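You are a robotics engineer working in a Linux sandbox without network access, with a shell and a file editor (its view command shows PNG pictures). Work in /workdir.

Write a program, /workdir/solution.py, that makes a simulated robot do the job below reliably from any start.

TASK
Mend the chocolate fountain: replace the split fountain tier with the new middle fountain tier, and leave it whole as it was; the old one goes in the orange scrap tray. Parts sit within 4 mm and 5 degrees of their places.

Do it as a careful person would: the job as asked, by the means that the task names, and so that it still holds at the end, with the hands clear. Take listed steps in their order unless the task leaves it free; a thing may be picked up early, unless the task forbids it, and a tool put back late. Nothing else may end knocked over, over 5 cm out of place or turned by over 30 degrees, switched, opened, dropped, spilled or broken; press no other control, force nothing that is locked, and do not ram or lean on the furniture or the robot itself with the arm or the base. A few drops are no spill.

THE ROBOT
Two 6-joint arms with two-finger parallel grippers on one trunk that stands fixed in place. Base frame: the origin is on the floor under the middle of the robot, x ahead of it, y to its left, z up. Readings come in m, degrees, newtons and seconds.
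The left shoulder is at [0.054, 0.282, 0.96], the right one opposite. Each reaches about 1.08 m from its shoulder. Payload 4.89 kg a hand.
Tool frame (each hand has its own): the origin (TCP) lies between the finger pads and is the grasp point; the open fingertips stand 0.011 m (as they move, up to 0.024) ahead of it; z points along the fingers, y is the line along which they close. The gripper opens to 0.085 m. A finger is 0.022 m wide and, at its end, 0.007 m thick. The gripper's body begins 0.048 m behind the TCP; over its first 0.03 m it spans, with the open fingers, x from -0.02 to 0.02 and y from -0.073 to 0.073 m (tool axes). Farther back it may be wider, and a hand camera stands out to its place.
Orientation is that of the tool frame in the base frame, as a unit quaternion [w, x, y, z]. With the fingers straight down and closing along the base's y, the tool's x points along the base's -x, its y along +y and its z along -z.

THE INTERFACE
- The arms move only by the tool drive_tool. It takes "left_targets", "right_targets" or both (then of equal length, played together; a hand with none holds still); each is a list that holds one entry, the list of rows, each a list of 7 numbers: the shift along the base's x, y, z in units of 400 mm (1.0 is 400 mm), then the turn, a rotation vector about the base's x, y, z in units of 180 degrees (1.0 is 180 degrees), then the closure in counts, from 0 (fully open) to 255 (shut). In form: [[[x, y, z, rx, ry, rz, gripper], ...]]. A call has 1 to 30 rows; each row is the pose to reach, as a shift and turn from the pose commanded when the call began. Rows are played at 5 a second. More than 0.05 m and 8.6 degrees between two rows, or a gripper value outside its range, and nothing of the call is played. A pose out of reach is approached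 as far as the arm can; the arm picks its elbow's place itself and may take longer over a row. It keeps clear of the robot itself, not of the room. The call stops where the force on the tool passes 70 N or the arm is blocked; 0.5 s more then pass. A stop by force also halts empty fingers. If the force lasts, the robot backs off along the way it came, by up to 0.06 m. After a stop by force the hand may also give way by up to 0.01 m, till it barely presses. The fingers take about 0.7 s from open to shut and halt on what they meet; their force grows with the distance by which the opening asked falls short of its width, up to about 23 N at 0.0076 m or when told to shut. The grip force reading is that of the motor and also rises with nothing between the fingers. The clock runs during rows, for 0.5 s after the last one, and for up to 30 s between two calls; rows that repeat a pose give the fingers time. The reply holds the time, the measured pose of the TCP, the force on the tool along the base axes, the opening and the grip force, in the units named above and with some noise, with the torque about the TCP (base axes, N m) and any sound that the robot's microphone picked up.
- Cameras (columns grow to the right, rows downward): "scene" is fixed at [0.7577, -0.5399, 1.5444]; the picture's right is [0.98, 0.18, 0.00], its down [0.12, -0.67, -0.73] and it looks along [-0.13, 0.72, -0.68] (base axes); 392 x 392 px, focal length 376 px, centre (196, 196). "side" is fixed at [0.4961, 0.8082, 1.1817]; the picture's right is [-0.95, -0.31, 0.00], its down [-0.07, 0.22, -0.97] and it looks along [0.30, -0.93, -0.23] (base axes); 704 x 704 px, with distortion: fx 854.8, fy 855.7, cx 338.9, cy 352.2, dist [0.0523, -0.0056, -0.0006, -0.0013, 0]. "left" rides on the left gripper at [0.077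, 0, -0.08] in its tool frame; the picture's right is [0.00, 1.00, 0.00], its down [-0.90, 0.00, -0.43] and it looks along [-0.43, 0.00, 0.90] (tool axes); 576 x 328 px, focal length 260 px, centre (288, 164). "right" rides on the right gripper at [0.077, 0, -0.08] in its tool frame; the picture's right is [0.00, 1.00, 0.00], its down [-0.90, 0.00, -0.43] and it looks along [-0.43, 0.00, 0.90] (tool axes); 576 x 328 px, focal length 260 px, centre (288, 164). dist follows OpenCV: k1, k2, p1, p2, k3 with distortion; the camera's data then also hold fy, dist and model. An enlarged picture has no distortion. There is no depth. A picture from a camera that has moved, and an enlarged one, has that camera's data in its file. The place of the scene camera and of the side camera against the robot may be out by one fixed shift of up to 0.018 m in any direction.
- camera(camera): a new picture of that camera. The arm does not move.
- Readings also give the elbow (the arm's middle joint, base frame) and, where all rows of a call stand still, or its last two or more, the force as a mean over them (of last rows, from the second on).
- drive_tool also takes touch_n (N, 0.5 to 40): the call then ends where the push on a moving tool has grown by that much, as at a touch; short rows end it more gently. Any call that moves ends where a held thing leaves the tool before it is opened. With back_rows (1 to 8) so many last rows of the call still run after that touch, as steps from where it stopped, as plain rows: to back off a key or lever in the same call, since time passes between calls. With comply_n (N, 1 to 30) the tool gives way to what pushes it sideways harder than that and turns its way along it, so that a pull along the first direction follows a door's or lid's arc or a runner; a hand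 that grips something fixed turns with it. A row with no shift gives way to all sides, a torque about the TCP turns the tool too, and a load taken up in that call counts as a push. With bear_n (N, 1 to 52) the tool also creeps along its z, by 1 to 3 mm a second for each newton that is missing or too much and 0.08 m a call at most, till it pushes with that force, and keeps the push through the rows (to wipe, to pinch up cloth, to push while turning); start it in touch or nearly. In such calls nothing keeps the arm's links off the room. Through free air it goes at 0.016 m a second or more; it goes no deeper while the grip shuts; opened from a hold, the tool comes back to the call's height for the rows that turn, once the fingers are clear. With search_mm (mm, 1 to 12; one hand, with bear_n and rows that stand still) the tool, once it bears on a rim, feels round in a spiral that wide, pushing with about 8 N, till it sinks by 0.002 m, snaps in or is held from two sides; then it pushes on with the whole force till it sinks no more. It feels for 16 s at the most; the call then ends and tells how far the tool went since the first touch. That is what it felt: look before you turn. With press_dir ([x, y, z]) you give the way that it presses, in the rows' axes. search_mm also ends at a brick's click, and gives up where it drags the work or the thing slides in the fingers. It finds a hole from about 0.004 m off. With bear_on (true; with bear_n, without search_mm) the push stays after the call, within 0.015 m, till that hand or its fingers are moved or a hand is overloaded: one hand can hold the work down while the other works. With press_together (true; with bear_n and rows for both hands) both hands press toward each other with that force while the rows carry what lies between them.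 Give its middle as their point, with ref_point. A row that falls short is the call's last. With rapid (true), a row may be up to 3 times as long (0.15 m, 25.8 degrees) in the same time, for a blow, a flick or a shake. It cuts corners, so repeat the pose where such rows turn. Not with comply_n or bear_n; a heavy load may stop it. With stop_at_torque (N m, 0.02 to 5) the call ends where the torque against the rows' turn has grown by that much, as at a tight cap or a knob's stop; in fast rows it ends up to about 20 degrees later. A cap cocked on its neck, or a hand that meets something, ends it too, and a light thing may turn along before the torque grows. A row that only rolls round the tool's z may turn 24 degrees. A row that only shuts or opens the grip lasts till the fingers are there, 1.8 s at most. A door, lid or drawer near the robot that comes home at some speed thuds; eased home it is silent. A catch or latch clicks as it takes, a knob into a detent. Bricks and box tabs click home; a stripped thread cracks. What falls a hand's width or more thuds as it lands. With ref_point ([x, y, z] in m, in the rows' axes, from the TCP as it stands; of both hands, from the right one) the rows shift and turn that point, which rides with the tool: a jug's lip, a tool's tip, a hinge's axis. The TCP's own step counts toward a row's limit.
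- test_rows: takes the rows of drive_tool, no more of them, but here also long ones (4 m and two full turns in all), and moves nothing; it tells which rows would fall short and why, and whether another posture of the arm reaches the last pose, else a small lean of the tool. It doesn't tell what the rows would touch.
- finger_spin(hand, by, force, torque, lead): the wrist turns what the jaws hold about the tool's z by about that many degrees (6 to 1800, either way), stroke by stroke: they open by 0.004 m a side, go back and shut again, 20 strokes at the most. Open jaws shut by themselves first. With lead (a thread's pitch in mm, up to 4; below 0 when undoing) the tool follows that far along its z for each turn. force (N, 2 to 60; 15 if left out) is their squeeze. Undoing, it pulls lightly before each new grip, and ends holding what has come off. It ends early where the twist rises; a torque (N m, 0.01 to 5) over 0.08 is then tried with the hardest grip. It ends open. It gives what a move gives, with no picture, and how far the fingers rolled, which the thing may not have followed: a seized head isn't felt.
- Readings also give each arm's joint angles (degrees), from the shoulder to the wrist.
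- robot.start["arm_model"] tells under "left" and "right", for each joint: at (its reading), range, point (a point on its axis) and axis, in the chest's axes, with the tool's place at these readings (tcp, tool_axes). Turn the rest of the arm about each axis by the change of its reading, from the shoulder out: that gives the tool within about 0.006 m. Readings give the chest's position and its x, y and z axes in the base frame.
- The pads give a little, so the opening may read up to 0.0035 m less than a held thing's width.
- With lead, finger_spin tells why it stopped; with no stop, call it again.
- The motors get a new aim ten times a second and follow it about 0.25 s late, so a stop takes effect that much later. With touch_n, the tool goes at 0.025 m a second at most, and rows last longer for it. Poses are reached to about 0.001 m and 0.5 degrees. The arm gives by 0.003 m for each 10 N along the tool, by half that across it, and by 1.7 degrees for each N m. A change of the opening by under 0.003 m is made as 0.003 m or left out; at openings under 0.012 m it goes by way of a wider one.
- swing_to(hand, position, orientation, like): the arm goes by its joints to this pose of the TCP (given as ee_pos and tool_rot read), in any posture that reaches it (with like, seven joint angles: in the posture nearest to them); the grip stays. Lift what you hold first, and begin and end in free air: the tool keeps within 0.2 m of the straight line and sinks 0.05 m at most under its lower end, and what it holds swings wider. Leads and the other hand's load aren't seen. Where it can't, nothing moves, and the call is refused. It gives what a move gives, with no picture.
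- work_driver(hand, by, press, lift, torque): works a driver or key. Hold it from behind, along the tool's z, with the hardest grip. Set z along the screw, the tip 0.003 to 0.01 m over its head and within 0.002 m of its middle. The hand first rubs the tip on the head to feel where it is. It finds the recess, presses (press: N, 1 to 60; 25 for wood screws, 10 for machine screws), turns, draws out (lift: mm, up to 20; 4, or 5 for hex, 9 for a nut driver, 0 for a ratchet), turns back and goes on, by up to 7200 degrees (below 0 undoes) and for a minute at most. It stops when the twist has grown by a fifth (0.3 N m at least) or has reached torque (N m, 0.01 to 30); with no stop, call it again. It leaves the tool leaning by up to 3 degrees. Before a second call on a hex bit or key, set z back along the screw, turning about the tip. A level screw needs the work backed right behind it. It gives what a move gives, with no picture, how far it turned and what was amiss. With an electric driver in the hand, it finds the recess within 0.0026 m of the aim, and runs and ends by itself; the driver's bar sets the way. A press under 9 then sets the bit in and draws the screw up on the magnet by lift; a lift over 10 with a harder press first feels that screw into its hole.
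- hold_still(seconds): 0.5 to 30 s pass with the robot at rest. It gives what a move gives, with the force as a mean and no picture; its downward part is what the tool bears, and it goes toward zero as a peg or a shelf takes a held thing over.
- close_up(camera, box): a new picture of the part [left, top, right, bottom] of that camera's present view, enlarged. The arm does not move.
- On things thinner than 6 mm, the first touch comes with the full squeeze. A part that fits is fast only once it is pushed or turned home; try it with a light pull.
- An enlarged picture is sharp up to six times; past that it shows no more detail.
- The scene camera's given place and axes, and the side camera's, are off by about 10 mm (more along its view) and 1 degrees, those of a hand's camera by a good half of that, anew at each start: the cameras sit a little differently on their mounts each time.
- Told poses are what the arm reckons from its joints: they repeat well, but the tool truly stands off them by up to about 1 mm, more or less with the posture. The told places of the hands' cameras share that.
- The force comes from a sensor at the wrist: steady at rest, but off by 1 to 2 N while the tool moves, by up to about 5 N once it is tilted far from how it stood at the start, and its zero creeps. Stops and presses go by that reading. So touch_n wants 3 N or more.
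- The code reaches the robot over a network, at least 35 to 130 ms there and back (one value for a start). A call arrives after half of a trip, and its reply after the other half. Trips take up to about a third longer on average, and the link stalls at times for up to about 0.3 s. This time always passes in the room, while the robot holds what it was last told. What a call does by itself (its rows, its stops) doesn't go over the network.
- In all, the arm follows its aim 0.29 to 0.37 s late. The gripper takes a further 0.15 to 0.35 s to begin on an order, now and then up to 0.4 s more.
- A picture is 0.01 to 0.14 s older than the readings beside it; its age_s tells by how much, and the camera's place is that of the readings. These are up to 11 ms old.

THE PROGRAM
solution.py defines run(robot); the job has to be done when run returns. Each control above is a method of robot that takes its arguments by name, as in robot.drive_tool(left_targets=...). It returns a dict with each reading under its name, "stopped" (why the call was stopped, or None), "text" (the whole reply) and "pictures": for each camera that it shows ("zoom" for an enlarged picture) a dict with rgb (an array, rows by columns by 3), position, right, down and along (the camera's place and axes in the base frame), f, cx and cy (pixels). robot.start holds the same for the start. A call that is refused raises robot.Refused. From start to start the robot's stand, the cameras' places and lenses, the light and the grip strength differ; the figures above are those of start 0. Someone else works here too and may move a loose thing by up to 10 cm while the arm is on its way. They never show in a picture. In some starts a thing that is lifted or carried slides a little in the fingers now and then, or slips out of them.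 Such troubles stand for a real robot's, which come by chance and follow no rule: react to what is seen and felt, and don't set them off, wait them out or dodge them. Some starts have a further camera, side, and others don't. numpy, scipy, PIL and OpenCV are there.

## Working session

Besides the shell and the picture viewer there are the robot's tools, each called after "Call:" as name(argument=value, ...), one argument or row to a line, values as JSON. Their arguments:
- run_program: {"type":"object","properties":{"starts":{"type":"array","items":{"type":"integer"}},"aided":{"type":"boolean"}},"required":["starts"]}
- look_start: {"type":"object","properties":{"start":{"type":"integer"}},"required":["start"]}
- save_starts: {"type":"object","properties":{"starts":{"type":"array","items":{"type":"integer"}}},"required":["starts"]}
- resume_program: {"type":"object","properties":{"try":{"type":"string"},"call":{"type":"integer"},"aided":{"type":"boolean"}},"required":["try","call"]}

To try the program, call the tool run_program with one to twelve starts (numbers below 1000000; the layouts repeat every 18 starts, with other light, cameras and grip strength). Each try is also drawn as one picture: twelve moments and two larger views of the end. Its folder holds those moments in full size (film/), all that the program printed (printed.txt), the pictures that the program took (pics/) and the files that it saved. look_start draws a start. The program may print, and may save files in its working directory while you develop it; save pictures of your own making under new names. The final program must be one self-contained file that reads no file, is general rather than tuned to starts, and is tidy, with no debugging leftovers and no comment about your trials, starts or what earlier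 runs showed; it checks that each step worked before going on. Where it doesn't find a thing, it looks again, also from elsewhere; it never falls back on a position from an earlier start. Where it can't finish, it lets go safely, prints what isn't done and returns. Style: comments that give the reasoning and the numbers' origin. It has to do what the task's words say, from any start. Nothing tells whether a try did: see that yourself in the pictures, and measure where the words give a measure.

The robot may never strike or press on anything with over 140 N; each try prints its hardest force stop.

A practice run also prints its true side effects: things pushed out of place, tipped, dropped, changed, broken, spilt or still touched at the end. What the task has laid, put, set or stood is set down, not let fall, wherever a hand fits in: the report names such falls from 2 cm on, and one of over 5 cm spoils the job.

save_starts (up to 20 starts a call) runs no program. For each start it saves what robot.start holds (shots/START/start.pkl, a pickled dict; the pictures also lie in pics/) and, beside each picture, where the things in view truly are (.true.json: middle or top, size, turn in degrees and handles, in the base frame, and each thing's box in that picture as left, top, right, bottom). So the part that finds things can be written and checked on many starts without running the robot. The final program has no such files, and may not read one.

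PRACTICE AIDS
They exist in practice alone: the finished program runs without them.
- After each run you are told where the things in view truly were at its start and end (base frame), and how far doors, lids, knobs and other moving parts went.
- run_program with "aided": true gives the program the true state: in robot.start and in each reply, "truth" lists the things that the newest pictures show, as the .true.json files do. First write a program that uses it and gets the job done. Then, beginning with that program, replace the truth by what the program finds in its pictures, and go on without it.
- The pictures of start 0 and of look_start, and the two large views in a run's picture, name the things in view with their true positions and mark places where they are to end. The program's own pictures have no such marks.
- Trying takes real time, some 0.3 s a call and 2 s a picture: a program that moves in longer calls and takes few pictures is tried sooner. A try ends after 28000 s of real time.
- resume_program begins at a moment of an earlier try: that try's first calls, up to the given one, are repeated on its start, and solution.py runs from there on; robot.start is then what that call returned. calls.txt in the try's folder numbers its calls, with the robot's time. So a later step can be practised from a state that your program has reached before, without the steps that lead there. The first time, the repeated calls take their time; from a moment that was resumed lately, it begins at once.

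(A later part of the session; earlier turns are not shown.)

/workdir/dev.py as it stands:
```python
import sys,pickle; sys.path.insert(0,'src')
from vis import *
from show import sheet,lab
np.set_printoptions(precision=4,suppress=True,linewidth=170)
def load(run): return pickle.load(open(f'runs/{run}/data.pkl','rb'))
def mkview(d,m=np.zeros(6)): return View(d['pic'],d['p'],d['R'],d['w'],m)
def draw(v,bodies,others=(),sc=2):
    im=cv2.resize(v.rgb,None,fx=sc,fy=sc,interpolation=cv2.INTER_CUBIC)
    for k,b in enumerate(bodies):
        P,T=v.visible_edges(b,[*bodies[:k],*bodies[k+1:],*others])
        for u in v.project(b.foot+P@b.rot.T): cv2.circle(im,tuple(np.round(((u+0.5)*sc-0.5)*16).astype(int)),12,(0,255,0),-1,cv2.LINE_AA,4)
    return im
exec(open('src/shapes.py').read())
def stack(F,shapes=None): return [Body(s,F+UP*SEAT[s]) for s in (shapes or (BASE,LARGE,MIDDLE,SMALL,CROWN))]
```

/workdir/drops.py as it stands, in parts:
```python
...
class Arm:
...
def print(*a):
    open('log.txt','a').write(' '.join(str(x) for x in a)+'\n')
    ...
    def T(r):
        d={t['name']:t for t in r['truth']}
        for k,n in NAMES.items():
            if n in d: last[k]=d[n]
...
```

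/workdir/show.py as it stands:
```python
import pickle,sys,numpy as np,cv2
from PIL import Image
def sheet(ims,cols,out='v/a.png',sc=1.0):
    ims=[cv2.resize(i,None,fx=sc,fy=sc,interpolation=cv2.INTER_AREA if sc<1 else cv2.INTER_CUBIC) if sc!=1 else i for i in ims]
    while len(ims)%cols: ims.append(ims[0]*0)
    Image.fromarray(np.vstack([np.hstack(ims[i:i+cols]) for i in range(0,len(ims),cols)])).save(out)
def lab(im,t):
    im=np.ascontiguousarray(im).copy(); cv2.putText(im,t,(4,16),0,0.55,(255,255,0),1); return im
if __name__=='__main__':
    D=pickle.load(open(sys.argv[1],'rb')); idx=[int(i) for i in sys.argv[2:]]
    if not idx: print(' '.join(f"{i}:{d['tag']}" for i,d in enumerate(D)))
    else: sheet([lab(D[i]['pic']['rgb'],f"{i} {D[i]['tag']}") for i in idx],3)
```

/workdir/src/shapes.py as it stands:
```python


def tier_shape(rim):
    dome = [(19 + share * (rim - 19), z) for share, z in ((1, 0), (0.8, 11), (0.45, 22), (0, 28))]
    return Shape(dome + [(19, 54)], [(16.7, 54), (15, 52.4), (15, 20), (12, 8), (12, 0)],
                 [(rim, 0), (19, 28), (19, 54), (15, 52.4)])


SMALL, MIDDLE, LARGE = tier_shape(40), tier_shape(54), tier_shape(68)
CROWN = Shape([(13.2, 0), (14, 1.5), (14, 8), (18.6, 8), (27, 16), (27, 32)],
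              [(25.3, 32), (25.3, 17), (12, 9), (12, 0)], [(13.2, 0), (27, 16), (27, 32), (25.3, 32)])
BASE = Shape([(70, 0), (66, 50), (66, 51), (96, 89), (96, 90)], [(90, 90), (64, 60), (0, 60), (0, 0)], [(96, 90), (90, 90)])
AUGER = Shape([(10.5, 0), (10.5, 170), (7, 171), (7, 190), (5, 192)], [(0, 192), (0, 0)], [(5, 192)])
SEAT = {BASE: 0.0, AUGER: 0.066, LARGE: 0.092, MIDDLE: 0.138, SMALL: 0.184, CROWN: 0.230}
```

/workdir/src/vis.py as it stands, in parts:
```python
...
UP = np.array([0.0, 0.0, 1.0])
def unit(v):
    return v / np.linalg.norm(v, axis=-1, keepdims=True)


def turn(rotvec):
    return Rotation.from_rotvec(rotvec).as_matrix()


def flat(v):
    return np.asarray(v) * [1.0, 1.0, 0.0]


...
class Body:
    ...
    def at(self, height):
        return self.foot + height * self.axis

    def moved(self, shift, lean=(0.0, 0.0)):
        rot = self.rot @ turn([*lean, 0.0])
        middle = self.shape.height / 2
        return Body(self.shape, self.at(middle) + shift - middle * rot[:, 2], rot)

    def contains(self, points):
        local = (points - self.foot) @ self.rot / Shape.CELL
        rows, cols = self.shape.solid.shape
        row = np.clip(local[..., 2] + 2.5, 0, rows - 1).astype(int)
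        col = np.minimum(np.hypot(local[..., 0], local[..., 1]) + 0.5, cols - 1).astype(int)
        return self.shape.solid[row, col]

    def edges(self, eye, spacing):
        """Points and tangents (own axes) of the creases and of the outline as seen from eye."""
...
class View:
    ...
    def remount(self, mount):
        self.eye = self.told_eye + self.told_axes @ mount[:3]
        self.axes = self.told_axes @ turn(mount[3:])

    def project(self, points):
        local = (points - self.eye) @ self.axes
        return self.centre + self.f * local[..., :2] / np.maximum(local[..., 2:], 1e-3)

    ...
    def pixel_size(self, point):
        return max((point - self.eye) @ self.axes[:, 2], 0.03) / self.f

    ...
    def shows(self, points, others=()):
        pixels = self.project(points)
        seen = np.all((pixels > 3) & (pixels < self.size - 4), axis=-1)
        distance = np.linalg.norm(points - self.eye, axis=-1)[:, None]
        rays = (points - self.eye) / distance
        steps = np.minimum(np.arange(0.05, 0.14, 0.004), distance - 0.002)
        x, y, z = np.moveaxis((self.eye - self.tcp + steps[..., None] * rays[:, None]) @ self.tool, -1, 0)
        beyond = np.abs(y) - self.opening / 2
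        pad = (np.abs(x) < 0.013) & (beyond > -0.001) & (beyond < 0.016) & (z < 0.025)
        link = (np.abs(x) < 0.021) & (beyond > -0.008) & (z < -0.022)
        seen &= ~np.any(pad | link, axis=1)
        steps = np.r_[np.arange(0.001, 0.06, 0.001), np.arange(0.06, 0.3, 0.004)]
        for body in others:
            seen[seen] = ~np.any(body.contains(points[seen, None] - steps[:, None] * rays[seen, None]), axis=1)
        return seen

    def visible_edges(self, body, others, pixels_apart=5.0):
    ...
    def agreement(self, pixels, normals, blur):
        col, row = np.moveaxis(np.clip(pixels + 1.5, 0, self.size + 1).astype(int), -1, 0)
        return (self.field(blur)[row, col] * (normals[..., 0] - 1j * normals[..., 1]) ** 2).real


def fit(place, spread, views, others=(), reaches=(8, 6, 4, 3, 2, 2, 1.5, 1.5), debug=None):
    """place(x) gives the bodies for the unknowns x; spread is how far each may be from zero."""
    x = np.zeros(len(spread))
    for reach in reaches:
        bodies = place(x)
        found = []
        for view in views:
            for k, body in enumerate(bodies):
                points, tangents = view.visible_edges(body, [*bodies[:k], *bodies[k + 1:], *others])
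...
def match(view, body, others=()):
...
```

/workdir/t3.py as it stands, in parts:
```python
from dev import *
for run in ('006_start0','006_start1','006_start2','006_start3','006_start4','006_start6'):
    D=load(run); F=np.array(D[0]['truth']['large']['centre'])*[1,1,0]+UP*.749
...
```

View /workdir/v/a.png

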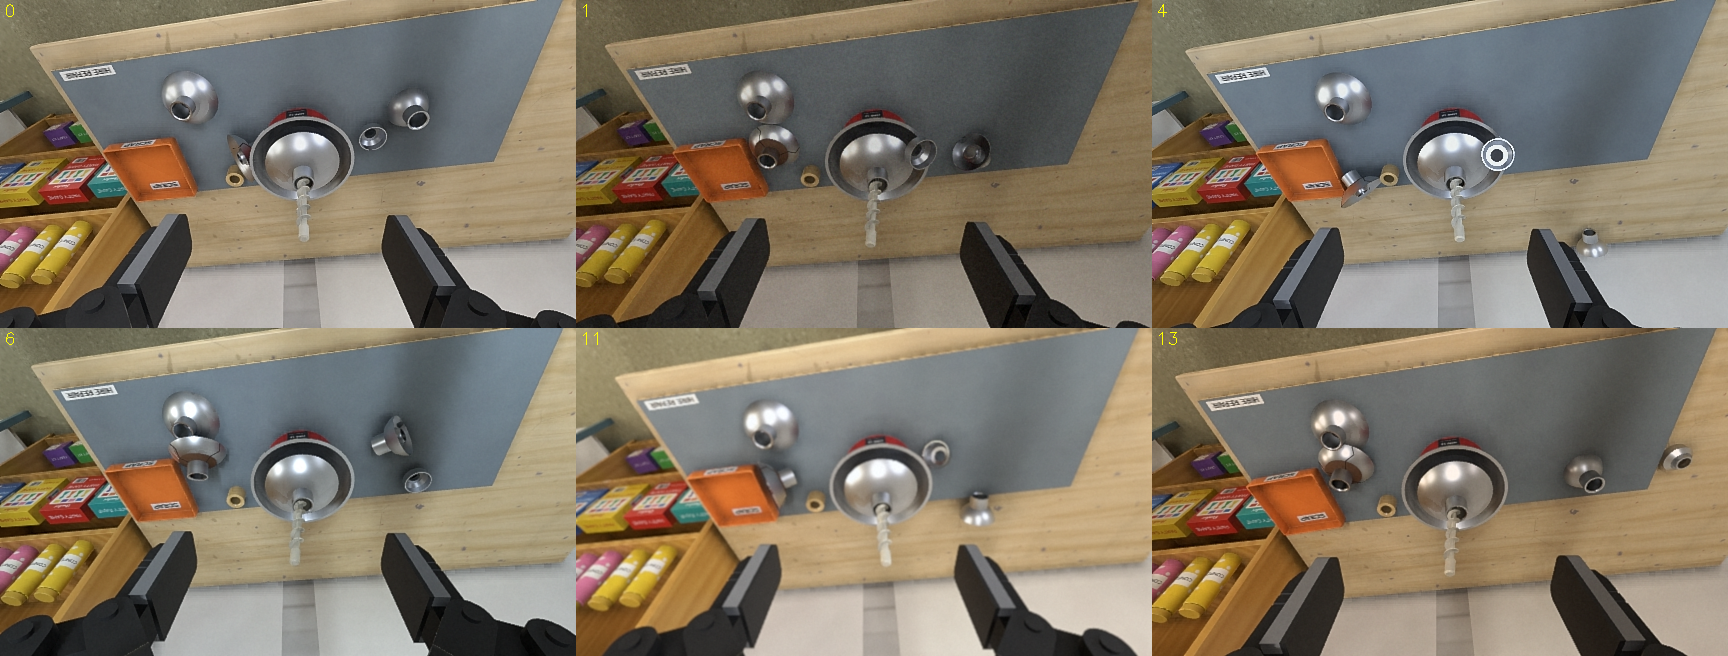

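```bash
cd /workdir
python3 - <<'EOF'
s=open('/workdir/src/vis.py').read()
s=s.replace(", debug=None","")
s+='''

def search(view, bodies, shifts, blur, others=()):
    """For each shift of the bodies, how well the picture's edges run along theirs (0 to 1)."""
    scores = np.zeros(len(shifts))
    tiles = np.unique(np.floor((shifts - shifts.min(axis=0)) / 0.08), axis=0, return_inverse=True)[1].ravel()
    for tile in range(tiles.max() + 1):
        near = shifts[tiles == tile]
        middle = near.mean(axis=0)
        there = [body.moved(middle) for body in bodies]
        points, normals, total = [], [], 0
        for body in there:
            own, tangents = body.edges(view.eye, max(body.shape.radius / 6, 2 * view.pixel_size(body.foot)))
            world = body.foot + own @ body.rot.T
            seen = ~view.hidden(world, there)
            points.append(world[seen])
            normals.append(view.normals(world, tangents @ body.rot.T)[seen])
        points, normals = np.vstack(points), np.vstack(normals)
        pixels = view.project(points + (near - middle)[:, None])
        scores[tiles == tile] = view.agreement(pixels, normals, blur).mean(axis=1)
    return scores


def refine(views, body, others=(), shift=0.01, lean=0.15, reaches=(8, 6, 4, 3, 2, 2, 1.5)):
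    return fit(lambda x: [body.moved(x[:3], x[3:])], [shift] * 3 + [lean] * 2, views, others, reaches)[1][0]


def grid(*axes):
    return np.stack(np.meshgrid(*axes, indexing="ij"), axis=-1).reshape(-1, len(axes))


def span(half, step):
    return np.linspace(-half, half, 2 * int(round(half / step)) + 1)
'''
s=s.replace('''        seen &= ~np.any(pad | link, axis=1)
        steps = np.r_[np.arange(0.001, 0.06, 0.001), np.arange(0.06, 0.3, 0.004)]
        for body in others:
            seen[seen] = ~np.any(body.contains(points[seen, None] - steps[:, None] * rays[seen, None]), axis=1)
        return seen
''','''        return seen & ~np.any(pad | link, axis=1) & ~self.hidden(points, others)

    def hidden(self, points, bodies):
        steps = np.r_[np.arange(0.001, 0.02, 0.001), np.arange(0.02, 0.06, 0.002), np.arange(0.06, 0.3, 0.005)]
        rays = unit(self.eye - points)
        hidden = np.zeros(len(points), bool)
        for body in bodies:
            middle = body.at(body.shape.height / 2) - points
            near = np.linalg.norm(np.cross(middle, rays), axis=1) < np.hypot(body.shape.radius, body.shape.height / 2)
            hidden[near] |= np.any(body.contains(points[near, None] + steps[:, None] * rays[near, None]), axis=1)
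        return hidden
''')
open('/workdir/src/vis.py','w').write(s)
EOF
cat >> dev.py <<'EOF'
SH=dict(crown=CROWN,small=SMALL,split=MIDDLE,new=MIDDLE,large=LARGE)
def tbody(d,k): return Body(SH[k],np.array(d['truth'][k]['centre'])-UP*SH[k].height/2)
def tF(d): return np.round(np.array(d['truth']['large']['centre'])*[1,1,0],2)+UP*.749
EOF
cat > t4.py <<'EOF'
from dev import *
import time
from scipy.optimize import least_squares
M={}
for run in ('006_start0','006_start1','006_start2','006_start3','006_start4','006_start6'):
    D=load(run); F=tF(D[0]); t0=time.time()
    v=mkview(D[0]); r,g,b=np.moveaxis(v.rgb.astype(float),2,0)
    red=cv2.dilate(((r>2.2*g)&(r>2*b)&(g<b+0.15*r)&(r>40)).astype(np.uint8),np.ones((7,7)))
    sh=grid(np.arange(.5,1.1,.005),np.arange(-.6,.7,.005),np.arange(.6,.95,.02))
    u=v.project(sh+unit(flat(v.eye-sh))*0.07+UP*0.005); ok=np.all((u>=0)&(u<v.size-1),1); sh=sh[ok]; u=u[ok].astype(int)
    red=cv2.dilate(red,np.ones((9,21))); sh=sh[red[u[:,1],u[:,0]]>0]
    sc=search(v,stack(np.zeros(3)),sh,1.5); i=sc.argmax(); far=np.linalg.norm(flat(sh-sh[i]),axis=1)>.1
    F0=sh[i]; x,B=fit(lambda x:stack(F0+x),[.02]*3,[v],reaches=(3,3,2,2,1.5,1.5)); F0=F0+x
    print(run,len(sh),'best',sc[i].round(2),'other',sc[far].max().round(2),(F0-F)*1e3,[round(match(v,b,B),2) for b in B],round(time.time()-t0,1))
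    V=[mkview(D[i]) for i in (2,4,6,8,10)]; seen=[]
    for v in V:
        sh=grid(span(.04,.002),span(.04,.002),span(.012,.012))@v.axes.T
        sc=search(v,stack(F0),sh,2.5); Fv=F0+sh[sc.argmax()]
        def tilted(x):
            R=turn([x[3],x[4],0]); return [Body(s,Fv+x[:3]+UP*.15+R[:,2]*(SEAT[s]-.15),R) for s in (BASE,LARGE,MIDDLE,SMALL,CROWN)]
        x,B=fit(tilted,[.02]*3+[.02]*2,[v])
        seen.append((v.axes.T@(B[2].foot-v.eye),v.axes.T@B[2].axis)); print('  ',sc.max().round(2),[round(match(v,b,B),2) for b in B],end='')
    def res(x):
        out=[x[:3]/.006,x[3:6]/.012]
        for v,(p,a) in zip(V,seen):
            v.remount(x[:6]); out+=[(v.eye+v.axes@p-F0-x[6:]-UP*SEAT[MIDDLE])/.0005,(v.axes@a-UP)/.002]
        return np.concatenate(out)
    x0=least_squares(res,np.zeros(9),x_scale=.01).x
    def pl(x):
        for v in V: v.remount(x0[:6]+x[:6])
        return stack(F0+x0[6:]+x[6:])
    x,B=fit(pl,[.006]*3+[.012]*3+[.02]*3,V,reaches=(3,2,2,1.5)); x1=x0+x
    print('\n   t',(x1[:3]*1e3).round(1),'r',np.degrees(x1[3:6]).round(2),'F',((F0+x1[6:]-F)*1e3).round(1),'change',(x*1e3).round(1),round(time.time()-t0,1))
    M[run]=(x1[:6],F0+x1[6:]-F)
pickle.dump(M,open('mounts.pkl','wb'))
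EOF
time python3 t4.py
```

```text
006_start0 32457 best 0.79 other 0.3 [ 1.0818 -1.7526  2.7516] [0.92, 0.95, 0.78, 0.8, 0.79] 1.2
   0.8 [0.92, 0.98, 0.76, 0.83, 0.86]   0.79 [0.88, 0.98, 0.75, 0.82, 0.83]   0.8 [0.95, 0.99, 0.77, 0.79, 0.87]   0.54 [0.78, 0.92, 0.78, 0.77, 0.8]   0.59 [0.73, 0.86, 0.83, 0.76, 0.84]
   t [0.2 2.  1.3] r [ 0.43  0.04 -0.3 ] F [ 0.4 -1.3  1.3] change [-0.2 -0.2  0.  -0.5  0.5 -0.1 -0.  -0.1 -0.1] 2.7
006_start1 23539 best 0.73 other 0.33 [-2.0827 -4.1749  3.0728] [0.87, 0.91, 0.76, 0.73, 0.68] 1.0
   0.77 [0.93, 0.98, 0.8, 0.75, 0.83]   0.79 [0.86, 0.94, 0.76, 0.78, 0.8]   0.8 [0.92, 0.96, 0.85, 0.8, 0.82]   0.51 [0.75, 0.92, 0.76, 0.76, 0.76]   0.55 [0.71, 0.82, 0.77, 0.73, 0.77]
   t [-2.6 -0.8  1.4] r [ 0.22  0.63 -0.97] F [-0.5 -1.2  0.6] change [-0.2 -0.1  0.1 -0.   0.3  0.1  0.  -0.1 -0.1] 2.6
006_start2 31163 best 0.79 other 0.39 [12.1979  4.9647  8.1848] [0.81, 0.86, 0.66, 0.71, 0.63] 1.1
   0.8 [0.92, 0.89, 0.69, 0.74, 0.8]   0.81 [0.86, 0.84, 0.7, 0.75, 0.74]   0.84 [0.94, 0.88, 0.72, 0.77, 0.82]   0.59 [0.73, 0.87, 0.74, 0.74, 0.73]   0.58 [0.71, 0.86, 0.75, 0.68, 0.74]
   t [-1.3 -8.3 -1.2] r [ 0.61 -0.25 -0.01] F [1.5 0.9 0.2] change [-0.5 -0.2 -0.1 -0.6  1.7 -0.8  0.  -0.1  0. ] 2.7
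006_start3 29494 best 0.79 other 0.4 [-2.9874 -2.8398  7.3276] [0.77, 0.8, 0.73, 0.73, 0.57] 1.1
   0.76 [0.9, 0.8, 0.73, 0.71, 0.75]   0.78 [0.83, 0.76, 0.72, 0.71, 0.67]   0.8 [0.9, 0.81, 0.73, 0.7, 0.73]   0.51 [0.66, 0.87, 0.7, 0.7, 0.67]   0.52 [0.63, 0.78, 0.68, 0.66, 0.68]
   t [ 3.3 -6.4  6.7] r [-0.4  -0.08  0.12] F [ 0.5 -0.5  0. ] change [ 0.1 -0.1  0.1 -0.1 -0.3 -0.   0.1  0.  -0.1] 2.7
006_start4 26390 best 0.75 other 0.34 [ 4.1186 -0.1946 -0.5663] [0.88, 0.89, 0.73, 0.75, 0.66] 1.0
   0.78 [0.92, 0.96, 0.78, 0.79, 0.84]   0.81 [0.88, 0.94, 0.8, 0.82, 0.83]   0.81 [0.93, 0.98, 0.84, 0.8, 0.85]   0.55 [0.74, 0.92, 0.77, 0.82, 0.78]   0.58 [0.73, 0.87, 0.78, 0.77, 0.77]
   t [ 2.6 -6.3 -2.8] r [-0.37 -0.37 -0.14] F [-0.4 -1.4  0.2] change [-0.3  0.1 -0.   0.1  0.8 -0.6  0.  -0.1  0.1] 2.5
006_start6 29765 best 0.82 other 0.34 [-4.5     0.4815 -6.9802] [0.9, 0.85, 0.74, 0.79, 0.7] 1.0
   0.74 [0.92, 0.97, 0.76, 0.79, 0.83]   0.77 [0.85, 0.98, 0.74, 0.82, 0.79]   0.82 [0.95, 0.97, 0.82, 0.82, 0.86]   0.53 [0.75, 0.92, 0.78, 0.78, 0.76]   0.54 [0.74, 0.8, 0.83, 0.73, 0.8]
   t [-1.3  4.1 -2.3] r [-0.47  0.29 -0.68] F [0.1 0.5 0.2] change [ 0.   0.   0.   0.1 -0.  -0.4  0.   0.   0. ] 2.6
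real	0m16.408s
user	0m16.458s
sys	0m0.664s
```

```bash
cd /workdir && ls && cat src/vis.py
```

```text
collect.py
dev.py
drops.py
explib.py
mont.py
mounts.pkl
naive_aided.py
pics
runs
shots
show.py
solution.py
src
start0
t1.py
t2.py
t3.py
t4.py
v
import cv2
import numpy as np
from scipy.spatial.transform import Rotation

UP = np.array([0.0, 0.0, 1.0])


def unit(v):
    return v / np.linalg.norm(v, axis=-1, keepdims=True)


def turn(rotvec):
    return Rotation.from_rotvec(rotvec).as_matrix()


def flat(v):
    return np.asarray(v) * [1.0, 1.0, 0.0]


def angle(a, b):
    return np.degrees(np.arccos(np.clip(unit(a) @ unit(b), -1.0, 1.0)))


class Shape:
    CELL = 0.00025

    def __init__(self, outside, inside, rings):
        self.outside = np.array(outside) / 1000.0
        self.rings = np.array(rings) / 1000.0
        self.radius, self.height = self.outside.max(axis=0)
        section = np.vstack([self.outside, np.array(inside) / 1000.0]) / self.CELL + [0, 2]
        solid = np.zeros(np.ceil(section.max(axis=0)[::-1] + 3).astype(int), np.uint8)
        cv2.fillPoly(solid, [np.round(section).astype(np.int32)], 1)
        self.solid = cv2.erode(solid, np.ones((3, 3), np.uint8)) > 0


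class Body:
    def __init__(self, shape, foot, rot=np.eye(3)):
        self.shape, self.foot, self.rot = shape, np.array(foot, float), rot

    @property
    def axis(self):
        return self.rot[:, 2]

    def at(self, height):
        return self.foot + height * self.axis

    def moved(self, shift, lean=(0.0, 0.0)):
        rot = self.rot @ turn([*lean, 0.0])
        middle = self.shape.height / 2
        return Body(self.shape, self.at(middle) + shift - middle * rot[:, 2], rot)

    def contains(self, points):
        local = (points - self.foot) @ self.rot / Shape.CELL
        rows, cols = self.shape.solid.shape
        row = np.clip(local[..., 2] + 2.5, 0, rows - 1).astype(int)
        col = np.minimum(np.hypot(local[..., 0], local[..., 1]) + 0.5, cols - 1).astype(int)
        return self.shape.solid[row, col]

    def edges(self, eye, spacing):
        """Points and tangents (own axes) of the creases and of the outline as seen from eye."""
        points, tangents = [], []
        for r, z in self.shape.rings:
            a = np.linspace(0, 2 * np.pi, max(16, int(2 * np.pi * r / spacing)), endpoint=False)
            points.append(np.c_[r * np.cos(a), r * np.sin(a), np.full_like(a, z)])
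            tangents.append(np.c_[-np.sin(a), np.cos(a), 0 * a])
        ex, ey, ez = (eye - self.foot) @ self.rot
        for (r0, z0), (r1, z1) in zip(self.shape.outside, self.shape.outside[1:]):
            if z1 - z0 < 0.002:
                continue
            # A cone's outline lies where its normal is square to the line of sight.
            cosine = (r0 + (r1 - r0) * (ez - z0) / (z1 - z0)) / max(np.hypot(ex, ey), 1e-6)
            if abs(cosine) > 0.95:
                continue
            count = max(1, int(np.hypot(r1 - r0, z1 - z0) / spacing))
            along = (np.arange(count)[:, None] + 0.5) / count
            for a in np.arctan2(ey, ex) + np.array([1, -1]) * np.arccos(cosine):
                start = np.array([r0 * np.cos(a), r0 * np.sin(a), z0])
                end = np.array([r1 * np.cos(a), r1 * np.sin(a), z1])
                points.append(start + along * (end - start))
                tangents.append(np.tile(unit(end - start), (count, 1)))
        return np.vstack(points), np.vstack(tangents)


class View:
    def __init__(self, picture, tcp, tool, opening, mount):
        self.rgb = np.ascontiguousarray(picture["rgb"])
        self.f, self.centre = picture["f"], np.array([picture["cx"], picture["cy"]]) - 0.5
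        self.told_eye = np.array(picture["position"])
        self.told_axes = Rotation.from_matrix(np.c_[picture["right"], picture["down"], picture["along"]]).as_matrix()
        self.tcp, self.tool, self.opening = tcp, tool, opening
        self.size = np.array(self.rgb.shape[1::-1])
        self.image = cv2.GaussianBlur(np.log(self.rgb.astype(np.float32) + 25.0), (0, 0), 0.7)
        self.fields = {}
        self.remount(mount)

    def remount(self, mount):
        self.eye = self.told_eye + self.told_axes @ mount[:3]
        self.axes = self.told_axes @ turn(mount[3:])

    def project(self, points):
        local = (points - self.eye) @ self.axes
        return self.centre + self.f * local[..., :2] / np.maximum(local[..., 2:], 1e-3)

    def rays(self, pixels):
        xy = (np.asarray(pixels) - self.centre) / self.f
        return unit(np.concatenate([xy, np.ones_like(xy[..., :1])], axis=-1) @ self.axes.T)

    def on_level(self, pixels, z):
        rays = self.rays(pixels)
        return self.eye + rays * (z - self.eye[2]) / rays[..., 2:]

    def pixel_size(self, point):
        return max((point - self.eye) @ self.axes[:, 2], 0.03) / self.f

    def normals(self, points, tangents):
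        along = unit(self.project(points + 1e-4 * tangents) - self.project(points) + 1e-12)
        return along[..., ::-1] * [1, -1]

    def shows(self, points, others=()):
        pixels = self.project(points)
        seen = np.all((pixels > 3) & (pixels < self.size - 4), axis=-1)
        distance = np.linalg.norm(points - self.eye, axis=-1)[:, None]
        rays = (points - self.eye) / distance
        steps = np.minimum(np.arange(0.05, 0.14, 0.004), distance - 0.002)
        x, y, z = np.moveaxis((self.eye - self.tcp + steps[..., None] * rays[:, None]) @ self.tool, -1, 0)
        beyond = np.abs(y) - self.opening / 2
        pad = (np.abs(x) < 0.013) & (beyond > -0.001) & (beyond < 0.016) & (z < 0.025)
        link = (np.abs(x) < 0.021) & (beyond > -0.008) & (z < -0.022)
        return seen & ~np.any(pad | link, axis=1) & ~self.hidden(points, others)

    def hidden(self, points, bodies):
        steps = np.r_[np.arange(0.001, 0.02, 0.001), np.arange(0.02, 0.06, 0.002), np.arange(0.06, 0.3, 0.005)]
        rays = unit(self.eye - points)
        hidden = np.zeros(len(points), bool)
        for body in bodies:
            middle = body.at(body.shape.height / 2) - points
            near = np.linalg.norm(np.cross(middle, rays), axis=1) < np.hypot(body.shape.radius, body.shape.height / 2)
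            hidden[near] |= np.any(body.contains(points[near, None] + steps[:, None] * rays[near, None]), axis=1)
        return hidden

    def visible_edges(self, body, others, pixels_apart=5.0):
        points, tangents = body.edges(self.eye, pixels_apart * self.pixel_size(body.foot))
        seen = self.shows(body.foot + points @ body.rot.T, [body, *others])
        return points[seen], tangents[seen]

    def nearest_edges(self, pixels, normals, reach):
        """Offset along each normal to the likeliest edge within reach (pixels), and a weight for it."""
        offsets = np.arange(-reach - 1.5, reach + 1.51, 0.5)
        grid = pixels[:, None] + offsets[:, None] * normals[:, None]
        sideways = normals[:, None, ::-1] * [1, -1]
        profile = sum(cv2.remap(self.image, (grid + k * sideways).astype(np.float32), None, cv2.INTER_CUBIC,
                                borderMode=cv2.BORDER_REPLICATE) for k in (-1.5, 0.0, 1.5)) / 3
        slope = np.sqrt(np.mean((profile[:, 2:] - profile[:, :-2]) ** 2, axis=2))
        before, here, after = slope[:, :-2], slope[:, 1:-1], slope[:, 2:]
        peak = (here >= before) & (here > after)
        place = offsets[2:-2] + 0.25 * (before - after) / np.minimum(before - 2 * here + after, -1e-9)
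        weight = peak * here ** 2 / (here ** 2 + 0.03 ** 2)
        best = np.argmax(weight * np.exp(-(offsets[2:-2] / reach) ** 2), axis=1)
        rows = np.arange(len(best))
        return np.clip(place[rows, best], -reach - 1, reach + 1), weight[rows, best]

    def field(self, blur):
        if blur not in self.fields:
            image = cv2.GaussianBlur(self.image, (0, 0), 0.4 * blur)
            gx, gy = (cv2.Sobel(image, cv2.CV_32F, *order, scale=1 / 8) for order in ((1, 0), (0, 1)))
            xx, yy, xy = (cv2.GaussianBlur(np.mean(p, axis=2), (0, 0), 0.7 * blur) for p in (gx * gx, gy * gy, gx * gy))
            self.fields[blur] = np.pad((xx - yy + 2j * xy) / (xx + yy + 0.012 ** 2), 1).astype(np.complex64)
        return self.fields[blur]

    def agreement(self, pixels, normals, blur):
        col, row = np.moveaxis(np.clip(pixels + 1.5, 0, self.size + 1).astype(int), -1, 0)
        return (self.field(blur)[row, col] * (normals[..., 0] - 1j * normals[..., 1]) ** 2).real


def fit(place, spread, views, others=(), reaches=(8, 6, 4, 3, 2, 2, 1.5, 1.5)):
    """place(x) gives the bodies for the unknowns x; spread is how far each may be from zero."""
    x = np.zeros(len(spread))
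    for reach in reaches:
        bodies = place(x)
        found = []
        for view in views:
            for k, body in enumerate(bodies):
                points, tangents = view.visible_edges(body, [*bodies[:k], *bodies[k + 1:], *others])
                if len(points):
                    world = body.foot + points @ body.rot.T
                    pixels, normals = view.project(world), view.normals(world, tangents @ body.rot.T)
                    offset, weight = view.nearest_edges(pixels, normals, reach)
                    found.append((view, k, points, pixels, normals, offset, weight))
        if not found:
            break
        offset, weight = (np.concatenate([f[i] for f in found]) for i in (5, 6))
        slopes = []
        for step in 1e-5 * np.eye(len(x)):
            shifted = place(x + step)
            slopes.append(np.concatenate([
                np.sum((view.project(shifted[k].foot + points @ shifted[k].rot.T) - pixels) * normals, axis=1)
                for view, k, points, pixels, normals, _, _ in found]) / 1e-5)
        slopes, prior, change = np.array(slopes), 1 / np.array(spread) ** 2, np.zeros(len(x))
        for scale in reach * np.array([1.0, 0.5, 0.3, 0.2]):
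            trust = 0.2 * weight / (1 + ((offset - change @ slopes) / scale) ** 2) ** 2 / (0.2 * reach) ** 2
            change = np.linalg.solve((slopes * trust) @ slopes.T + np.diag(prior), (slopes * trust) @ offset - prior * x)
        x += change
    return x, place(x)


def match(view, body, others=()):
    points, tangents = view.visible_edges(body, others, 4.0)
    if len(points) < 15:
        return 0.0
    world = body.foot + points @ body.rot.T
    pixels, normals = view.project(world), view.normals(world, tangents @ body.rot.T)
    offset, weight = view.nearest_edges(pixels, normals, 1.5)
    return float(np.mean(weight * np.exp(-(offset / 1.2) ** 2) * (view.agreement(pixels, normals, 1.0) > 0.1)))


def search(view, bodies, shifts, blur, others=()):
    """For each shift of the bodies, how well the picture's edges run along theirs (0 to 1)."""
    scores = np.zeros(len(shifts))
    tiles = np.unique(np.floor((shifts - shifts.min(axis=0)) / 0.08), axis=0, return_inverse=True)[1].ravel()
    for tile in range(tiles.max() + 1):
        near = shifts[tiles == tile]
        middle = near.mean(axis=0)
        there = [body.moved(middle) for body in bodies]
        points, normals, total = [], [], 0
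        for body in there:
            own, tangents = body.edges(view.eye, max(body.shape.radius / 6, 2 * view.pixel_size(body.foot)))
            world = body.foot + own @ body.rot.T
            seen = ~view.hidden(world, there)
            points.append(world[seen])
            normals.append(view.normals(world, tangents @ body.rot.T)[seen])
        points, normals = np.vstack(points), np.vstack(normals)
        pixels = view.project(points + (near - middle)[:, None])
        scores[tiles == tile] = view.agreement(pixels, normals, blur).mean(axis=1)
    return scores


def refine(views, body, others=(), shift=0.01, lean=0.15, reaches=(8, 6, 4, 3, 2, 2, 1.5)):
    return fit(lambda x: [body.moved(x[:3], x[3:])], [shift] * 3 + [lean] * 2, views, others, reaches)[1][0]


def grid(*axes):
    return np.stack(np.meshgrid(*axes, indexing="ij"), axis=-1).reshape(-1, len(axes))


def span(half, step):
    return np.linspace(-half, half, 2 * int(round(half / step)) + 1)
```

```bash
cd /workdir && cat src/shapes.py && cat dev.py && cat t4.py && cat explib.py
```

```text
def tier_shape(rim):
    dome = [(19 + share * (rim - 19), z) for share, z in ((1, 0), (0.8, 11), (0.45, 22), (0, 28))]
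    return Shape(dome + [(19, 54)], [(16.7, 54), (15, 52.4), (15, 20), (12, 8), (12, 0)],
                 [(rim, 0), (19, 28), (19, 54), (15, 52.4)])


SMALL, MIDDLE, LARGE = tier_shape(40), tier_shape(54), tier_shape(68)
CROWN = Shape([(13.2, 0), (14, 1.5), (14, 8), (18.6, 8), (27, 16), (27, 32)],
              [(25.3, 32), (25.3, 17), (12, 9), (12, 0)], [(13.2, 0), (27, 16), (27, 32), (25.3, 32)])
BASE = Shape([(70, 0), (66, 50), (66, 51), (96, 89), (96, 90)], [(90, 90), (64, 60), (0, 60), (0, 0)], [(96, 90), (90, 90)])
AUGER = Shape([(10.5, 0), (10.5, 170), (7, 171), (7, 190), (5, 192)], [(0, 192), (0, 0)], [(5, 192)])
SEAT = {BASE: 0.0, AUGER: 0.066, LARGE: 0.092, MIDDLE: 0.138, SMALL: 0.184, CROWN: 0.230}
import sys,pickle; sys.path.insert(0,'src')
from vis import *
from show import sheet,lab
np.set_printoptions(precision=4,suppress=True,linewidth=170)
def load(run): return pickle.load(open(f'runs/{run}/data.pkl','rb'))
def mkview(d,m=np.zeros(6)): return View(d['pic'],d['p'],d['R'],d['w'],m)
def draw(v,bodies,others=(),sc=2):
    im=cv2.resize(v.rgb,None,fx=sc,fy=sc,interpolation=cv2.INTER_CUBIC)
    for k,b in enumerate(bodies):
        P,T=v.visible_edges(b,[*bodies[:k],*bodies[k+1:],*others])
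        for u in v.project(b.foot+P@b.rot.T): cv2.circle(im,tuple(np.round(((u+0.5)*sc-0.5)*16).astype(int)),12,(0,255,0),-1,cv2.LINE_AA,4)
    return im
exec(open('src/shapes.py').read())
def stack(F,shapes=None): return [Body(s,F+UP*SEAT[s]) for s in (shapes or (BASE,LARGE,MIDDLE,SMALL,CROWN))]
SH=dict(crown=CROWN,small=SMALL,split=MIDDLE,new=MIDDLE,large=LARGE)
def tbody(d,k): return Body(SH[k],np.array(d['truth'][k]['centre'])-UP*SH[k].height/2)
def tF(d): return np.round(np.array(d['truth']['large']['centre'])*[1,1,0],2)+UP*.749
from dev import *
import time
from scipy.optimize import least_squares
M={}
for run in ('006_start0','006_start1','006_start2','006_start3','006_start4','006_start6'):
    D=load(run); F=tF(D[0]); t0=time.time()
    v=mkview(D[0]); r,g,b=np.moveaxis(v.rgb.astype(float),2,0)
    red=cv2.dilate(((r>2.2*g)&(r>2*b)&(g<b+0.15*r)&(r>40)).astype(np.uint8),np.ones((7,7)))
    sh=grid(np.arange(.5,1.1,.005),np.arange(-.6,.7,.005),np.arange(.6,.95,.02))
    u=v.project(sh+unit(flat(v.eye-sh))*0.07+UP*0.005); ok=np.all((u>=0)&(u<v.size-1),1); sh=sh[ok]; u=u[ok].astype(int)
    red=cv2.dilate(red,np.ones((9,21))); sh=sh[red[u[:,1],u[:,0]]>0]
    sc=search(v,stack(np.zeros(3)),sh,1.5); i=sc.argmax(); far=np.linalg.norm(flat(sh-sh[i]),axis=1)>.1
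    F0=sh[i]; x,B=fit(lambda x:stack(F0+x),[.02]*3,[v],reaches=(3,3,2,2,1.5,1.5)); F0=F0+x
    print(run,len(sh),'best',sc[i].round(2),'other',sc[far].max().round(2),(F0-F)*1e3,[round(match(v,b,B),2) for b in B],round(time.time()-t0,1))
    V=[mkview(D[i]) for i in (2,4,6,8,10)]; seen=[]
    for v in V:
        sh=grid(span(.04,.002),span(.04,.002),span(.012,.012))@v.axes.T
        sc=search(v,stack(F0),sh,2.5); Fv=F0+sh[sc.argmax()]
        def tilted(x):
            R=turn([x[3],x[4],0]); return [Body(s,Fv+x[:3]+UP*.15+R[:,2]*(SEAT[s]-.15),R) for s in (BASE,LARGE,MIDDLE,SMALL,CROWN)]
        x,B=fit(tilted,[.02]*3+[.02]*2,[v])
        seen.append((v.axes.T@(B[2].foot-v.eye),v.axes.T@B[2].axis)); print('  ',sc.max().round(2),[round(match(v,b,B),2) for b in B],end='')
    def res(x):
        out=[x[:3]/.006,x[3:6]/.012]
        for v,(p,a) in zip(V,seen):
            v.remount(x[:6]); out+=[(v.eye+v.axes@p-F0-x[6:]-UP*SEAT[MIDDLE])/.0005,(v.axes@a-UP)/.002]
        return np.concatenate(out)
    x0=least_squares(res,np.zeros(9),x_scale=.01).x
    def pl(x):
        for v in V: v.remount(x0[:6]+x[:6])
        return stack(F0+x0[6:]+x[6:])
    x,B=fit(pl,[.006]*3+[.012]*3+[.02]*3,V,reaches=(3,2,2,1.5)); x1=x0+x
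    print('\n   t',(x1[:3]*1e3).round(1),'r',np.degrees(x1[3:6]).round(2),'F',((F0+x1[6:]-F)*1e3).round(1),'change',(x*1e3).round(1),round(time.time()-t0,1))
    M[run]=(x1[:6],F0+x1[6:]-F)
pickle.dump(M,open('mounts.pkl','wb'))
import numpy as np, pickle
from scipy.spatial.transform import Rotation as Rot
np.set_printoptions(precision=4,suppress=True,linewidth=160)
DOWN=np.array([[-1,0,0],[0,1,0],[0,0,-1.]])
def att(tilt,az=0,roll=0):
    return (Rot.from_euler('z',az,degrees=True)*Rot.from_euler('y',-tilt,degrees=True)).as_matrix()@DOWN@Rot.from_euler('z',roll,degrees=True).as_matrix()
def proj(p,X):
    d=np.array(X)-p['position']; z=d@p['along']
    return np.array([p['cx']+p['f']*(d@p['right'])/z, p['cy']+p['f']*(d@p['down'])/z])
class Arm:
    def __init__(s,robot,h):
        s.robot=robot; s.h=h; s.r=robot.start; s.g=0 if s.r[h+'_width']>0.08 else 255
    @property
    def p(s): return np.array(s.r[s.h+'_ee_pos'])
    @property
    def R(s):
        q=s.r[s.h+'_tool_rot']; return Rot.from_quat([q[1],q[2],q[3],q[0]]).as_matrix()
    def rep(s,tag=''):
        r=s.r;h=s.h
        print(tag,'t',r['time'],'p',s.p,'F',r[h+'_force'],'M',r[h+'_moment'],'w',r[h+'_width'],r[h+'_gripper_force'],'stop',r['stopped'],'pics',list(r.get('pictures',{})),'J',r[h+'_joint angles'])
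        extra=[l for l in r['text'].split('\n') if not l.startswith(('left_','right_','time','chest'))]
        if extra: print('   ',extra)
    def move(s,p=None,R=None,g=None,step=0.04,hold=0,tag='',**kw):
        p=s.p if p is None else np.array(p,float); R=s.R if R is None else R
        if g is not None: s.g=g
        while True:
            d=p-s.p; w=Rot.from_matrix(R@s.R.T).as_rotvec(degrees=True)
            n=max(1,int(np.ceil(max(np.linalg.norm(d)/step,np.linalg.norm(w)/8))))
            m=min(n,30-hold)
            rows=[[*(d*k/n/0.4),*(w*k/n/180),s.g] for k in range(1,m+1)]
            if m==n: rows+=[rows[-1]]*hold
            s.r=getattr(s.robot,'drive_tool')(**{s.h+'_targets':[[[float(v) for v in r] for r in rows]]},**kw)
            if m==n or s.r['stopped']: break
        s.rep(tag)
        return s.r
    def grip(s,g,tag='grip'):
        s.g=g
        s.r=s.robot.drive_tool(**{s.h+'_targets':[[[0,0,0,0,0,0,g]]*3]}); s.rep(tag)
    def pic(s): 
        r=s.robot.camera(camera=s.h); return r['pictures'][s.h]
def zoom(robot,cam,pic,X,half):
    u=proj(pic,X); z=(np.array(X)-pic['position'])@pic['along']; h=half*pic['f']/z
    H,W=pic['rgb'].shape[:2]
    r=robot.close_up(camera=cam,box=[max(0,int(u[0]-h)),max(0,int(u[1]-h)),min(W,int(u[0]+h)),min(H,int(u[1]+h))])
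    return r['pictures']['zoom']
def truth(r):
    for t in r.get('truth',[]): print('     T',{k:v for k,v in t.items() if k in('name','centre','yaw','tilt','top')})
```

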